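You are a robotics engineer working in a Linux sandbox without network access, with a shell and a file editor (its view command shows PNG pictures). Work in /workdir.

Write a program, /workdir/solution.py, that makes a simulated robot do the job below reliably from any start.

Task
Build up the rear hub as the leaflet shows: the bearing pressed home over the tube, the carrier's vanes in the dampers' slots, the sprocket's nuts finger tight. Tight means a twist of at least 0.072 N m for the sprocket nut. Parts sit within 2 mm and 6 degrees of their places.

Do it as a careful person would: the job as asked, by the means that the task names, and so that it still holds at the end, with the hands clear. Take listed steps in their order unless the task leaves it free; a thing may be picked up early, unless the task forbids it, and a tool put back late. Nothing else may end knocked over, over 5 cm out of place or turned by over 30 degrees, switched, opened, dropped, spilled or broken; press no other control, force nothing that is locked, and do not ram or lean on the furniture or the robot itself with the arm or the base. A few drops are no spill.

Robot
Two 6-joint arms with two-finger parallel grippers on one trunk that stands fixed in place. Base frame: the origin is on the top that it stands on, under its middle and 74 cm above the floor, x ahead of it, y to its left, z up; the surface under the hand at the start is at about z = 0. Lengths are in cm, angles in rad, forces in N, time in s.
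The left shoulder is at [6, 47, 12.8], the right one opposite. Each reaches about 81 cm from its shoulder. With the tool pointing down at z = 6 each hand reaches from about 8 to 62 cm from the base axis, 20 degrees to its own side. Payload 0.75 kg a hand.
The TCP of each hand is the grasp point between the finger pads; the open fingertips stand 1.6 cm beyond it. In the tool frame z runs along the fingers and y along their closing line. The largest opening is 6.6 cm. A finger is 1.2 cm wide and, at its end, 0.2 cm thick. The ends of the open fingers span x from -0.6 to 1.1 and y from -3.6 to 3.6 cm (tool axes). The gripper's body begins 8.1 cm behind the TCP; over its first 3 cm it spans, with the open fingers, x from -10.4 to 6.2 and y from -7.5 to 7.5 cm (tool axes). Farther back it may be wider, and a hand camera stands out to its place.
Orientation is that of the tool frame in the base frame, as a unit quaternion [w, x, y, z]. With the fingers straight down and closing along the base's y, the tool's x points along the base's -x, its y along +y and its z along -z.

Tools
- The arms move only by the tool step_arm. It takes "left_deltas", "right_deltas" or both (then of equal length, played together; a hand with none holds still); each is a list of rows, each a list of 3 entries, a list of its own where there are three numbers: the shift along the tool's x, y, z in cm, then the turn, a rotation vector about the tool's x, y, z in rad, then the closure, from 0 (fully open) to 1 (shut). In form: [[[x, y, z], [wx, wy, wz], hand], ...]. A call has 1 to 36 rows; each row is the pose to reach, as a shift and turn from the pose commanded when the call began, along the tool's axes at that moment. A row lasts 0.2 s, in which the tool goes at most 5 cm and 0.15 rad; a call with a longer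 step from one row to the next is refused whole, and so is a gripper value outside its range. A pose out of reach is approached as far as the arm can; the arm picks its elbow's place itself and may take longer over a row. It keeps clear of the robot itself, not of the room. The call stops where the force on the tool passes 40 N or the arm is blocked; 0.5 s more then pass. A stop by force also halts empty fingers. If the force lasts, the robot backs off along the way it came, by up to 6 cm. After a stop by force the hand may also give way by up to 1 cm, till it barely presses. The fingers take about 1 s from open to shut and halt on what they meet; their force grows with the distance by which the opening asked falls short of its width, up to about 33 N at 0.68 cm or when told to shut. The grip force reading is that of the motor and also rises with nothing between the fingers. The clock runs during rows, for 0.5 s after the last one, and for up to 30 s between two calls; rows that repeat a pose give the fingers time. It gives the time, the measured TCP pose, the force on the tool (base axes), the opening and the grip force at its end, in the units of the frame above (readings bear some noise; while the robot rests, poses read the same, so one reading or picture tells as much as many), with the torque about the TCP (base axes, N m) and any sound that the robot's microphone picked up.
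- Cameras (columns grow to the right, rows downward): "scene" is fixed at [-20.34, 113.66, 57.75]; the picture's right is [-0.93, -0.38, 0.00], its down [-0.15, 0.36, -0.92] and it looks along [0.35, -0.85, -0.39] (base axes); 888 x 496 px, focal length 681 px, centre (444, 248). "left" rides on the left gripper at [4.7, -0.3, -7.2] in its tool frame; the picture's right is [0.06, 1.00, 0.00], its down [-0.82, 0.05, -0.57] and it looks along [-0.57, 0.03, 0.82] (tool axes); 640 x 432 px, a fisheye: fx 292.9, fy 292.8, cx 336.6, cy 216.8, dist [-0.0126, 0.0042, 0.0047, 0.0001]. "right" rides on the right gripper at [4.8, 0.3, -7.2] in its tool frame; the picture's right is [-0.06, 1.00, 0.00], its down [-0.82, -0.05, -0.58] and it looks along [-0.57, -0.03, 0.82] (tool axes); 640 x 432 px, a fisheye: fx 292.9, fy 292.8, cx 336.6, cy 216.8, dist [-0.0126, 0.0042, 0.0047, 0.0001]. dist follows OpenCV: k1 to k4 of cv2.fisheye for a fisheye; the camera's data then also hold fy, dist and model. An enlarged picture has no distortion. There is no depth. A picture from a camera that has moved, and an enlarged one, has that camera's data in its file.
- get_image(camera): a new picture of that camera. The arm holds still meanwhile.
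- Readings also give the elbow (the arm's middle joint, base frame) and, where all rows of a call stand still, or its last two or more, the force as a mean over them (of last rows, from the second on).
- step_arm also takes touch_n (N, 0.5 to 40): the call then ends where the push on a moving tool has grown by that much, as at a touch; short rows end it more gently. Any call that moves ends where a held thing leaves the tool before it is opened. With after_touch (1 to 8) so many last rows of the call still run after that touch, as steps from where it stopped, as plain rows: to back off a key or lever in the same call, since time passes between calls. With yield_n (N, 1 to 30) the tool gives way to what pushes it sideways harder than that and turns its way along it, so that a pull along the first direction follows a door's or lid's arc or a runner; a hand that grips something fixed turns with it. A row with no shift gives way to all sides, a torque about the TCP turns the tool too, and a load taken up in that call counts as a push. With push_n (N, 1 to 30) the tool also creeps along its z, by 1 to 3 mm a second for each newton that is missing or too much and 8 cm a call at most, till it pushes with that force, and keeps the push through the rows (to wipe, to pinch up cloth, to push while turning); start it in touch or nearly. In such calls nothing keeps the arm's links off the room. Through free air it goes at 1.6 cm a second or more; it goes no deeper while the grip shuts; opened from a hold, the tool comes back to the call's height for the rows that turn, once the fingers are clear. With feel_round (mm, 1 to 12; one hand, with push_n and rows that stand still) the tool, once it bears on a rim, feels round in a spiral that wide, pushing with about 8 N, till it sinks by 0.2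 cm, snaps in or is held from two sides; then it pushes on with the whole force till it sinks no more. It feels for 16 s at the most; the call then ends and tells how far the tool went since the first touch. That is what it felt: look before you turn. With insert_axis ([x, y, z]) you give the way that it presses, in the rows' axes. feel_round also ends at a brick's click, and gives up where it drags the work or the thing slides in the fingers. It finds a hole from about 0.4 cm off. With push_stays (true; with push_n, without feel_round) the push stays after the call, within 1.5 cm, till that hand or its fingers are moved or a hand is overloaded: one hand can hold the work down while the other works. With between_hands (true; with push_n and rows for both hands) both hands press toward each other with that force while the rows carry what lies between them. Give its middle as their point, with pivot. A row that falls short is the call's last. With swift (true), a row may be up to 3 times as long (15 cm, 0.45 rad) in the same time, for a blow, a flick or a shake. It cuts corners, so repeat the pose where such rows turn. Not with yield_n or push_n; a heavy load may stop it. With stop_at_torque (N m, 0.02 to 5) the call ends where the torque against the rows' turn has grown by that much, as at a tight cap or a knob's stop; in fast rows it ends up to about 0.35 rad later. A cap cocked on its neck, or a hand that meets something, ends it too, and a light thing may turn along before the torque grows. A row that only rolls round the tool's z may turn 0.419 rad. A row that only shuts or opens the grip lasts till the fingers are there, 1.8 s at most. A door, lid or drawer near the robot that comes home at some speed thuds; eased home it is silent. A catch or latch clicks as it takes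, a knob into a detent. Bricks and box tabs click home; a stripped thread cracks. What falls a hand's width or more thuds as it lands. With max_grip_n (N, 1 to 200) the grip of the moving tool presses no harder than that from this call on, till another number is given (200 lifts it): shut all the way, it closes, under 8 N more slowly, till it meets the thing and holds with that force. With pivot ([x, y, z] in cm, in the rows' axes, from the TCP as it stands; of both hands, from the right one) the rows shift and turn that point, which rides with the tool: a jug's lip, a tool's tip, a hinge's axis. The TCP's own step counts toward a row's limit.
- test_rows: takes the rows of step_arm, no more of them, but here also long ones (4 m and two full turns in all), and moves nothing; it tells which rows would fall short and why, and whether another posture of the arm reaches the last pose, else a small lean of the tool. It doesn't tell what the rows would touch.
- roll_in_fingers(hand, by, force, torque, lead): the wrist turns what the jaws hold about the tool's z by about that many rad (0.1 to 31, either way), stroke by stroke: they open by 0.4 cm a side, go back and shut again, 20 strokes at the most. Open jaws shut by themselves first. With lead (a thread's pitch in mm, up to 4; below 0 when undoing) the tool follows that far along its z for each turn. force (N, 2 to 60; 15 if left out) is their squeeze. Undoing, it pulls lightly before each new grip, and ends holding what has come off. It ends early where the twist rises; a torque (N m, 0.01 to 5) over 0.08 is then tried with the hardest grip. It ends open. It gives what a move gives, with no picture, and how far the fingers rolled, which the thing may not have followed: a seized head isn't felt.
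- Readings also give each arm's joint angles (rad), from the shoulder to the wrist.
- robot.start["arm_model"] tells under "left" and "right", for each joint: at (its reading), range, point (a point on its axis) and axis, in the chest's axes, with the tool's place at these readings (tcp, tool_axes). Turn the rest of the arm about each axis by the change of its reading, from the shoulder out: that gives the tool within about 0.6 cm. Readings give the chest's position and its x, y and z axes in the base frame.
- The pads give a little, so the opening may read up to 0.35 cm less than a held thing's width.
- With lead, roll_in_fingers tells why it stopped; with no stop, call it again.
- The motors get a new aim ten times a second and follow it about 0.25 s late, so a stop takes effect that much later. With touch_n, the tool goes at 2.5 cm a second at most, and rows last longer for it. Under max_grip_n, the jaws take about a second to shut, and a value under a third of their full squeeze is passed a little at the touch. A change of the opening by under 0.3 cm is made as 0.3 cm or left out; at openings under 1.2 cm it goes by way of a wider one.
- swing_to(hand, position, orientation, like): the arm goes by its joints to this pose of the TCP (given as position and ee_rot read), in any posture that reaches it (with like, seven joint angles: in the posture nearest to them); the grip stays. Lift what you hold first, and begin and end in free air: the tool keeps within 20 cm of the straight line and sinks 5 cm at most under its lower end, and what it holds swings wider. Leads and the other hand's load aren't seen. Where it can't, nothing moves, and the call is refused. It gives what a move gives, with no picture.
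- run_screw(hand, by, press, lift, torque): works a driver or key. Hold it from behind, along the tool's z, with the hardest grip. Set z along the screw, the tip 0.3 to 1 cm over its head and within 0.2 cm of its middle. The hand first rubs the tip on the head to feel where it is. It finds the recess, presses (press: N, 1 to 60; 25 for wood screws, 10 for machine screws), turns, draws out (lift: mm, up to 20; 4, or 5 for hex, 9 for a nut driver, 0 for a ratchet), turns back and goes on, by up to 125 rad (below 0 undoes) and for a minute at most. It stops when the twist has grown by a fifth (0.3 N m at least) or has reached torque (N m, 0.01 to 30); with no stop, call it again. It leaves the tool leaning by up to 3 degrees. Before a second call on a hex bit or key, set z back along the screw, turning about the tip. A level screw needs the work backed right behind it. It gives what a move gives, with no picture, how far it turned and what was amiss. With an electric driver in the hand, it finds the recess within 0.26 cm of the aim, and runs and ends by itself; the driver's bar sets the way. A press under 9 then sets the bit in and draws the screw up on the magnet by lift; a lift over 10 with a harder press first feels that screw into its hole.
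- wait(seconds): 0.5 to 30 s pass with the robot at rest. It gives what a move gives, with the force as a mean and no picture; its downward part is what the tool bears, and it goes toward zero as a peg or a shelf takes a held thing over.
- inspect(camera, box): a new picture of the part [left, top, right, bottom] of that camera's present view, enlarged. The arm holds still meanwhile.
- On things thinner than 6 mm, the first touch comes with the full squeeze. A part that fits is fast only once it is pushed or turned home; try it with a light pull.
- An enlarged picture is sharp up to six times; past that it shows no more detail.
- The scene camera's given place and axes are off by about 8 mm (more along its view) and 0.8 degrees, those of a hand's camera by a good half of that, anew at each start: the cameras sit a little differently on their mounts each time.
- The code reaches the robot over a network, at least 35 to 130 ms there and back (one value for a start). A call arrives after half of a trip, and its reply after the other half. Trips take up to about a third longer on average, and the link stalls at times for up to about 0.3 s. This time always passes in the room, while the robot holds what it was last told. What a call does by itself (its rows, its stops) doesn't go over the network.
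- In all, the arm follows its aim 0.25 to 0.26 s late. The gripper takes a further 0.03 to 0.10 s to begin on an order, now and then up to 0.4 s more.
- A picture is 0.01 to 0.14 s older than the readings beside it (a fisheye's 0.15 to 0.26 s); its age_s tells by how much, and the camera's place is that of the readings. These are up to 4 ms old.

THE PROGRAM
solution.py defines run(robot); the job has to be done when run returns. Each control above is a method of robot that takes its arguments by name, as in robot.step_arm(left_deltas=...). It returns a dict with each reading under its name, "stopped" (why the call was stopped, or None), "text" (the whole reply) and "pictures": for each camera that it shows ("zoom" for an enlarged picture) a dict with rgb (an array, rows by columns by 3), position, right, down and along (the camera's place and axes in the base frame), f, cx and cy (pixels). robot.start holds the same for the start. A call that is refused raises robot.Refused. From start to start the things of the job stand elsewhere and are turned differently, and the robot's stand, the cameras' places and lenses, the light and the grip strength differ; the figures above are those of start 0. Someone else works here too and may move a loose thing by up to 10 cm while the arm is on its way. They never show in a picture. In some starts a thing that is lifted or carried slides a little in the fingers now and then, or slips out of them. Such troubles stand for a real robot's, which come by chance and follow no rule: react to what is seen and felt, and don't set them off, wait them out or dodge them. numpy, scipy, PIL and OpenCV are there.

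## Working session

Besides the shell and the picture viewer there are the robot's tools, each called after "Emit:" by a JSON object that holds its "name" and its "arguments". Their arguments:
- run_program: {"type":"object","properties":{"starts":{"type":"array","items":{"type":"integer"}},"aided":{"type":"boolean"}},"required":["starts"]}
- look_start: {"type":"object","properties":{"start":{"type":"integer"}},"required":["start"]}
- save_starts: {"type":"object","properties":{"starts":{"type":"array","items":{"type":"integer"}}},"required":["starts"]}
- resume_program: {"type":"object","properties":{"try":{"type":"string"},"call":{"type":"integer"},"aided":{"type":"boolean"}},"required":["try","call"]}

Start 0 reads:
clock: 0.0
left_position: [30.89, 17.07, 23.14]
left_ee_rot: [-0.003, 0.001, 1.0, 0.006]
left_contact_force: [-0.2, -0.8, 0.0]
left_moment: [-0.01, -0.03, 0.0]
left_width: 6.6
left_grasp_force: 0.0
left_joint angles: [0.878, 0.112, 0.0, 1.421, -0.002, 1.625, 0.876]
left_elbow: [11.9, 39.9, 41.99]
right_position: [34.01, -9.43, 23.06]
right_ee_rot: [-0.005, -0.003, 1.0, -0.006]
right_contact_force: [-0.4, -0.7, -0.3]
right_moment: [-0.03, -0.01, -0.02]
right_width: 6.6
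right_grasp_force: 0.2
right_joint angles: [0.93, 0.419, 0.0, 0.977, 0.002, 1.763, 0.925]
right_elbow: [16.61, -32.91, 37.79]
chest position: [0.02, -0.0, 12.8]
chest axes: [[1.0, 0.0004, 0.0], [-0.0004, 1.0, 0.0], [0.0, 0.0, 1.0]]
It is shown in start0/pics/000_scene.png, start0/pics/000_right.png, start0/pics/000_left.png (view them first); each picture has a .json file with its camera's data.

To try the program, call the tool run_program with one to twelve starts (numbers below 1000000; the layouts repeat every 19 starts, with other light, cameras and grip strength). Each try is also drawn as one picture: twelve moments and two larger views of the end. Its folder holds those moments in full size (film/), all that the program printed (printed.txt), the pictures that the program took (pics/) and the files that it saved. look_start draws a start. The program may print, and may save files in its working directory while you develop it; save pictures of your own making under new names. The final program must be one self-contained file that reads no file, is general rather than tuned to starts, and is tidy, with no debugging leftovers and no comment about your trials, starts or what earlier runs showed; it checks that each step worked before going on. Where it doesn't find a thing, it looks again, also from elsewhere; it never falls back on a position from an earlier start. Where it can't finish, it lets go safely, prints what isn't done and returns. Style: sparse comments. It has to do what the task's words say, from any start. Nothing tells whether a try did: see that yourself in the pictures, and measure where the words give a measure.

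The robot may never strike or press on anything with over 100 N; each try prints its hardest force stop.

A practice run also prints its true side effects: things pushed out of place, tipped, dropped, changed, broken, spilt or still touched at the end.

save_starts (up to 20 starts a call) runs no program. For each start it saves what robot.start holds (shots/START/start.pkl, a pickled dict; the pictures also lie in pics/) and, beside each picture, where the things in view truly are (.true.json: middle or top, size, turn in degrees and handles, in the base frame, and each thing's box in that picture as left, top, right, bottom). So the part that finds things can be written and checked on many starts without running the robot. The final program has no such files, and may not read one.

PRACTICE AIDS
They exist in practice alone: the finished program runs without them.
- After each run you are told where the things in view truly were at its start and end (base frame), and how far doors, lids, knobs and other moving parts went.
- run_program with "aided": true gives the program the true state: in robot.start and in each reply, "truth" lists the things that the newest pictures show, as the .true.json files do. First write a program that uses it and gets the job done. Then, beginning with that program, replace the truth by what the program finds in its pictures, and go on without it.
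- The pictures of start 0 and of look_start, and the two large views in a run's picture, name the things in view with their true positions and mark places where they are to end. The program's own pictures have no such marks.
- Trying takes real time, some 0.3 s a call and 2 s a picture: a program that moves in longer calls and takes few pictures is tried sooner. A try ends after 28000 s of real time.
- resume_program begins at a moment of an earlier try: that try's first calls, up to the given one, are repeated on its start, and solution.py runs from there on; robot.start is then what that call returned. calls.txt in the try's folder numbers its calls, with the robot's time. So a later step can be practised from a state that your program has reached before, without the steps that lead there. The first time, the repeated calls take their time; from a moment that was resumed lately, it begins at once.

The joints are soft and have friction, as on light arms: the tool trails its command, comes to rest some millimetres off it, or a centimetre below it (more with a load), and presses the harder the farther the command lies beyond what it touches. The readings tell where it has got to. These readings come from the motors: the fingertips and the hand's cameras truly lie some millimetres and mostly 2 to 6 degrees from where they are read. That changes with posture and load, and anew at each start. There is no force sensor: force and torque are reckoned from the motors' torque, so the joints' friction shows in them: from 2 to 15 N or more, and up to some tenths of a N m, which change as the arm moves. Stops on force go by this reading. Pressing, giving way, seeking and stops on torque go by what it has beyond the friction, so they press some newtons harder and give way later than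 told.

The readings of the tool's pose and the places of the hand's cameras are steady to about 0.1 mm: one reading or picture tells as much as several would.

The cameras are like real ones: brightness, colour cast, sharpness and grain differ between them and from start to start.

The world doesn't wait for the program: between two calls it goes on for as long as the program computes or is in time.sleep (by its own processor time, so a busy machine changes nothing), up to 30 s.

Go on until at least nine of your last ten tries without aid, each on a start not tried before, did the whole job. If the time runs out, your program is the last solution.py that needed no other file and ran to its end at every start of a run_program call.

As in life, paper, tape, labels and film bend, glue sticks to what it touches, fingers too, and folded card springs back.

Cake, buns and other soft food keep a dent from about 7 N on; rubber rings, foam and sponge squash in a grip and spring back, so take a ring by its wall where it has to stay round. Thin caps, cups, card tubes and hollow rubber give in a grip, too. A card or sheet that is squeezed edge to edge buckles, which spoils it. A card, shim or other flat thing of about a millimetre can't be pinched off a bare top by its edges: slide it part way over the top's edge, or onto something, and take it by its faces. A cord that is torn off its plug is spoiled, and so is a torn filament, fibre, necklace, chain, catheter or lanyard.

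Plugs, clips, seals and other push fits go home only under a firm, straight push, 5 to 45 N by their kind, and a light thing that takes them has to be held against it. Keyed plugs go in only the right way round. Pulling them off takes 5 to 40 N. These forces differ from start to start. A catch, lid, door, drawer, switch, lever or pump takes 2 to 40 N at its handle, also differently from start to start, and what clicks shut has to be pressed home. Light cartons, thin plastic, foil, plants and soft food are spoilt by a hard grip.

```bash
cd /workdir; ls -laR . | head -50; cat start0/pics/*.json; nproc; free -g; python3 -c "import cv2, scipy, numpy; print(cv2.__version__, scipy.__version__, numpy.__version__)"
```

```text
.:
total 16
drwxr-xr-x  4 agent agent 4096 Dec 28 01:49 .
drwxr-xr-x 22 root  root  4096 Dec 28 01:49 ..
drwxr-xr-x  2 agent agent 4096 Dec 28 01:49 pics
drwxr-xr-x  3 agent agent 4096 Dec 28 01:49 start0

./pics:
total 8
drwxr-xr-x 2 agent agent 4096 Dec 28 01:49 .
drwxr-xr-x 4 agent agent 4096 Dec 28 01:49 ..

./start0:
total 12
drwxr-xr-x 3 agent agent 4096 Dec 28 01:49 .
drwxr-xr-x 4 agent agent 4096 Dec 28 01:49 ..
drwxr-xr-x 2 agent agent 4096 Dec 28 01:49 pics

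./start0/pics:
total 1308
drwxr-xr-x 2 agent agent   4096 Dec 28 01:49 .
drwxr-xr-x 3 agent agent   4096 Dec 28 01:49 ..
-rw-r--r-- 1 agent agent    269 Jan  1  1970 000_left.json
-rw-r--r-- 1 agent agent 388295 Jan  1  1970 000_left.png
-rw-r--r-- 1 agent agent    272 Jan  1  1970 000_right.json
-rw-r--r-- 1 agent agent 351854 Jan  1  1970 000_right.png
-rw-r--r-- 1 agent agent    198 Jan  1  1970 000_scene.json
-rw-r--r-- 1 agent agent 576720 Jan  1  1970 000_scene.png
{"position": [26.21, 16.7, 30.4], "right": [-0.0555, 0.9984, 0.0111], "down": [0.8209, 0.0392, 0.5696], "along": [0.5683, 0.0407, -0.8218], "f": 292.9, "cx": 336.6, "cy": 216.8, "fy": 292.8, "dist": [-0.0126, 0.0042, 0.0047, 0.0001], "model": "fisheye", "age_s": 0.178}{"position": [29.41, -8.96, 30.18], "right": [0.0581, 0.9982, -0.0135], "down": [0.8224, -0.0402, 0.5675], "along": [0.566, -0.0441, -0.8233], "f": 292.9, "cx": 336.6, "cy": 216.8, "fy": 292.8, "dist": [-0.0126, 0.0042, 0.0047, 0.0001], "model": "fisheye", "age_s": 0.226}{"position": [-20.34, 113.66, 57.75], "right": [-0.9261, -0.3774, 0.0], "down": [-0.1482, 0.3637, -0.9196], "along": [0.3471, -0.8516, -0.3927], "f": 681.4, "cx": 444.0, "cy": 248.0, "age_s": 0.032}2
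               total        used        free      shared  buff/cache   available
Mem:               3           0           3           0           0           3
Swap:              0           0           0
4.12.0 1.16.1 2.3.5
```

View /workdir/start0/pics/000_scene.png

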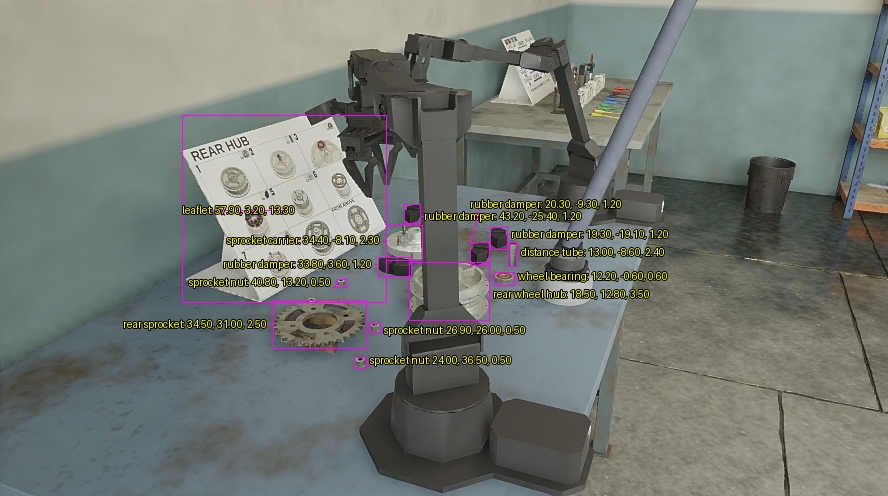

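View /workdir/start0/pics/000_right.png

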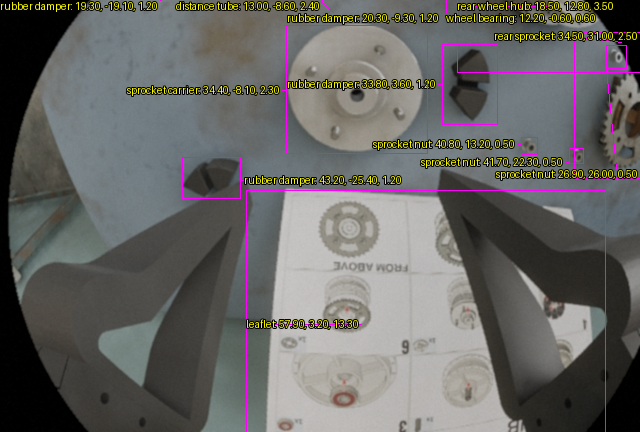

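View /workdir/start0/pics/000_left.png

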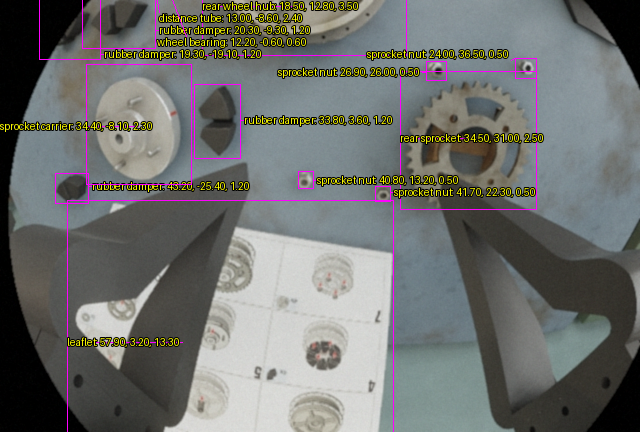

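Emit:
{"name": "save_starts", "arguments": {"starts": [0,1,2,3,4,5,6,7,8,9,10,11,12,13,14,15,16,17,18]}}

```text
shots/0: start.pkl, pics/000_scene.true.json, pics/000_right.true.json, pics/000_left.true.json
shots/1: start.pkl, pics/000_scene.true.json, pics/000_right.true.json, pics/000_left.true.json
shots/2: start.pkl, pics/000_scene.true.json, pics/000_right.true.json, pics/000_left.true.json
shots/3: start.pkl, pics/000_scene.true.json, pics/000_right.true.json, pics/000_left.true.json
shots/4: start.pkl, pics/000_scene.true.json, pics/000_right.true.json, pics/000_left.true.json
shots/5: start.pkl, pics/000_scene.true.json, pics/000_right.true.json, pics/000_left.true.json
shots/6: start.pkl, pics/000_scene.true.json, pics/000_right.true.json, pics/000_left.true.json
shots/7: start.pkl, pics/000_scene.true.json, pics/000_right.true.json, pics/000_left.true.json
shots/8: start.pkl, pics/000_scene.true.json, pics/000_right.true.json, pics/000_left.true.json
shots/9: start.pkl, pics/000_scene.true.json, pics/000_right.true.json, pics/000_left.true.json
shots/10: start.pkl, pics/000_scene.true.json, pics/000_right.true.json, pics/000_left.true.json
shots/11: start.pkl, pics/000_scene.true.json, pics/000_right.true.json, pics/000_left.true.json
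shots/12: start.pkl, pics/000_scene.true.json, pics/000_right.true.json, pics/000_left.true.json
shots/13: start.pkl, pics/000_scene.true.json, pics/000_right.true.json, pics/000_left.true.json
shots/14: start.pkl, pics/000_scene.true.json, pics/000_right.true.json, pics/000_left.true.json
shots/15: start.pkl, pics/000_scene.true.json, pics/000_right.true.json, pics/000_left.true.json
shots/16: start.pkl, pics/000_scene.true.json, pics/000_right.true.json, pics/000_left.true.json
shots/17: start.pkl, pics/000_scene.true.json, pics/000_right.true.json, pics/000_left.true.json
shots/18: start.pkl, pics/000_scene.true.json, pics/000_right.true.json, pics/000_left.true.json
```

```bash
cd /workdir; ls -la shots/0 shots/0/pics; cat shots/0/pics/000_scene.true.json; echo; python3 -c "
import pickle
s=pickle.load(open('shots/0/start.pkl','rb'))
for k,v in s.items():
    if k=='pictures':
        for c,p in v.items(): print(c,{a:(b if a!='rgb' else b.shape) for a,b in p.items()})
    else: print(k,repr(v))
"
```

```text
shots/0:
total 2928
drwxr-xr-x  3 agent agent    4096 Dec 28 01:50 .
drwxr-xr-x 21 agent agent    4096 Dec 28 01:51 ..
drwxr-xr-x  2 agent agent    4096 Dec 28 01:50 pics
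-rw-r--r--  1 agent agent 2985086 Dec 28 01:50 start.pkl

shots/0/pics:
total 1304
drwxr-xr-x 2 agent agent   4096 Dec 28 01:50 .
drwxr-xr-x 3 agent agent   4096 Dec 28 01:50 ..
-rw-r--r-- 1 agent agent    269 Jan  1  1970 000_left.json
-rw-r--r-- 1 agent agent 380631 Jan  1  1970 000_left.png
-rw-r--r-- 1 agent agent   2264 Jan  1  1970 000_left.true.json
-rw-r--r-- 1 agent agent    272 Jan  1  1970 000_right.json
-rw-r--r-- 1 agent agent 342258 Jan  1  1970 000_right.png
-rw-r--r-- 1 agent agent   2250 Jan  1  1970 000_right.true.json
-rw-r--r-- 1 agent agent    198 Jan  1  1970 000_scene.json
-rw-r--r-- 1 agent agent 574205 Jan  1  1970 000_scene.png
-rw-r--r-- 1 agent agent   2252 Jan  1  1970 000_scene.true.json
{"time_s": 0.0, "things": [{"name": "rear wheel hub", "centre": [18.5, 12.8, 3.5], "size": [14.4, 14.4, 7.0], "yaw": -74.0, "tilt": 0, "foot_top_z": [0.0, 7.1], "box": [409, 262, 489, 320]}, {"name": "distance tube", "centre": [13.0, -8.6, 2.4], "size": [1.7, 1.6, 4.8], "yaw": -28.0, "tilt": 0, "foot_top_z": [0.0, 4.8], "box": [508, 242, 517, 266]}, {"name": "rubber damper", "centre": [33.8, 3.6, 1.2], "size": [3.7, 7.6, 2.4], "yaw": 88.0, "tilt": 0, "foot_top_z": [0.0, 2.4], "box": [378, 257, 411, 276]}, {"name": "rubber damper", "centre": [43.2, -25.4, 1.2], "size": [3.7, 7.6, 2.4], "yaw": -170.0, "tilt": 0, "foot_top_z": [0.0, 2.4], "box": [404, 204, 420, 223]}, {"name": "rubber damper", "centre": [20.3, -9.3, 1.2], "size": [3.7, 7.6, 2.4], "yaw": -175.0, "tilt": 0, "foot_top_z": [0.0, 2.4], "box": [470, 242, 489, 265]}, {"name": "rubber damper", "centre": [19.3, -19.1, 1.2], "size": [3.7, 7.6, 2.4], "yaw": 21.0, "tilt": 0, "foot_top_z": [0.0, 2.4], "box": [490, 227, 507, 249]}, {"name": "sprocket carrier", "centre": [34.4, -8.1, 2.3], "size": [12.8, 12.8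, 4.6], "yaw": 16.0, "tilt": 0, "foot_top_z": [0.0, 4.6], "box": [386, 225, 422, 260]}, {"name": "rear sprocket", "centre": [34.5, 31.0, 2.5], "size": [15.1, 15.1, 0.6], "yaw": -90.0, "tilt": 0, "foot_top_z": [2.2, 2.8], "box": [273, 300, 366, 348]}, {"name": "wheel bearing", "centre": [12.2, -0.6, 0.6], "size": [3.7, 3.7, 1.2], "yaw": 30.0, "tilt": 0, "foot_top_z": [0.0, 1.2], "box": [494, 272, 514, 285]}, {"name": "sprocket nut", "centre": [40.8, 13.2, 0.5], "size": [1.7, 1.5, 1.0], "yaw": -57.0, "tilt": 0, "foot_top_z": [0.0, 1.1], "box": [337, 279, 346, 287]}, {"name": "sprocket nut", "centre": [24.0, 36.5, 0.5], "size": [1.7, 1.5, 1.0], "yaw": 72.0, "tilt": 0, "foot_top_z": [0.0, 1.1], "box": [355, 357, 366, 368]}, {"name": "sprocket nut", "centre": [26.9, 26.0, 0.5], "size": [1.7, 1.5, 1.0], "yaw": 120.0, "tilt": 0, "foot_top_z": [0.0, 1.1], "box": [370, 323, 380, 333]}, {"name": "sprocket nut", "centre": [41.7, 22.3, 0.5], "size": [1.7, 1.5, 1.0], "yaw": 8.0, "tilt": 0, "foot_top_z": [0.0, 1.1]}, {"name": "leaflet", "centre": [57.9, 3.2, 13.3], "size": [42.0, 19.3, 26.5], "yaw": -96.0, "tilt": 0, "foot_top_z": [0.0, 26.5], "box": [182, 115, 386, 302]}]}
stopped None
text 'clock: 0.0\nleft_position: [30.89, 17.07, 23.14]\nleft_ee_rot: [-0.003, 0.001, 1.0, 0.006]\nleft_contact_force: [-0.2, -0.8, 0.0]\nleft_moment: [-0.01, -0.03, 0.0]\nleft_width: 6.6\nleft_grasp_force: 0.0\nleft_joint angles: [0.878, 0.112, 0.0, 1.421, -0.002, 1.625, 0.876]\nleft_elbow: [11.9, 39.9, 41.99]\nright_position: [34.01, -9.43, 23.06]\nright_ee_rot: [-0.005, -0.003, 1.0, -0.006]\nright_contact_force: [-0.4, -0.7, -0.3]\nright_moment: [-0.03, -0.01, -0.02]\nright_width: 6.6\nright_grasp_force: 0.2\nright_joint angles: [0.93, 0.419, 0.0, 0.977, 0.002, 1.763, 0.925]\nright_elbow: [16.61, -32.91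, 37.79]\nchest position: [0.02, -0.0, 12.8]\nchest axes: [[1.0, 0.0004, 0.0], [-0.0004, 1.0, 0.0], [0.0, 0.0, 1.0]]'
clock 0.0
left_position [30.89, 17.07, 23.14]
left_ee_rot [-0.003, 0.001, 1.0, 0.006]
left_contact_force [-0.2, -0.8, 0.0]
left_moment [-0.01, -0.03, 0.0]
left_width 6.6
left_grasp_force 0.0
left_joint angles [0.878, 0.112, 0.0, 1.421, -0.002, 1.625, 0.876]
left_elbow [11.9, 39.9, 41.99]
right_position [34.01, -9.43, 23.06]
right_ee_rot [-0.005, -0.003, 1.0, -0.006]
right_contact_force [-0.4, -0.7, -0.3]
right_moment [-0.03, -0.01, -0.02]
right_width 6.6
right_grasp_force 0.2
right_joint angles [0.93, 0.419, 0.0, 0.977, 0.002, 1.763, 0.925]
right_elbow [16.61, -32.91, 37.79]
chest position [0.02, -0.0, 12.8]
chest axes [[1.0, 0.0004, 0.0], [-0.0004, 1.0, 0.0], [0.0, 0.0, 1.0]]
scene {'position': array([-20.34, 113.66,  57.75]), 'right': array([-0.9261, -0.3774,  0.    ]), 'down': array([-0.1482,  0.3637, -0.9196]), 'along': array([ 0.3471, -0.8516, -0.3927]), 'f': 681.4, 'cx': 444.0, 'cy': 248.0, 'age_s': 0.032, 'rgb': (496, 888, 3)}
right {'position': array([29.41, -8.96, 30.18]), 'right': array([ 0.0581,  0.9982, -0.0135]), 'down': array([ 0.8224, -0.0402,  0.5675]), 'along': array([ 0.566 , -0.0441, -0.8233]), 'f': 292.9, 'cx': 336.6, 'cy': 216.8, 'fy': 292.8, 'dist': array([-0.0126,  0.0042,  0.0047,  0.0001]), 'model': 'fisheye', 'age_s': 0.226, 'rgb': (432, 640, 3)}
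left {'position': array([26.21, 16.7 , 30.4 ]), 'right': array([-0.0555,  0.9984,  0.0111]), 'down': array([0.8209, 0.0392, 0.5696]), 'along': array([ 0.5683,  0.0407, -0.8218]), 'f': 292.9, 'cx': 336.6, 'cy': 216.8, 'fy': 292.8, 'dist': array([-0.0126,  0.0042,  0.0047,  0.0001]), 'model': 'fisheye', 'age_s': 0.178, 'rgb': (432, 640, 3)}
arm_model {'left': {'at': [0.87808, 0.11118, 0.0, 1.42035, -0.00122, 1.6242, 0.87546], 'range': [[-3.05433, 3.05433], [-1.81514, 1.22173], [0.0, 0.0], [0.03491, 3.10669], [-3.05433, 3.05433], [-1.8326, 2.19911], [-3.05433, 3.05433]], 'point': [[6.0, 47.0, -4.8], [6.0, 47.0, 0.0], [6.0, 47.0, 0.0], [11.91, 39.88, 29.16], [24.67, 24.5, 29.94], [31.05, 16.82, 30.34], [30.96, 16.94, 19.86]], 'axis': [[0.0, 0.0, -1.0], [0.7696, 0.6386, 0.0], [0.0, 0.0, 0.0], [0.7696, 0.6386, 0.0], [-0.6381, 0.769, -0.0393], [0.7695, 0.6386, 0.0013], [0.0081, -0.0117, 0.9999]], 'slides': [False, False, False, False, False, False, False], 'tcp': [30.89, 17.05, 10.36], 'tool_axes': [[-1.0, 0.0018, 0.0073], [0.0019, 0.9999, 0.0117], [-0.0073, 0.0117, -0.9999]]}, 'right': {'at': [0.92956, 0.41801, 0.0, 0.97756, 0.00105, 1.76226, 0.92485], 'range': [[-3.05433, 3.05433], [-1.81514, 1.22173], [0.0, 0.0], [0.03491, 3.10669], [-3.05433, 3.05433], [-1.8326, 2.19911], [-3.05433, 3.05433]], 'point': [[6.0, -47.0, -4.8], [6.0, -47.0, 0.0], [6.0, -47.0, 0.0], [16.54, -32.88, 25.0], [28.32, -17.09, 28.49], [34.21, -9.2, 30.23], [34.1, -9.33, 19.76]], 'axis': [[0.0, 0.0, 1.0], [-0.8014, 0.5981, 0.0], [0.0, 0.0, 0.0], [-0.8014, 0.5981, 0.0], [0.589, 0.7891, 0.1743], [-0.8015, 0.598, 0.001], [-0.0105, -0.0124, -0.9999]], 'slides': [False, False, False, False, False, False, False], 'tcp': [34.01, -9.45, 10.26], 'tool_axes': [[-0.9999, -0.0042, 0.0098], [-0.0043, 0.9999, -0.0124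], [-0.0097, -0.0124, -0.9999]]}}
```

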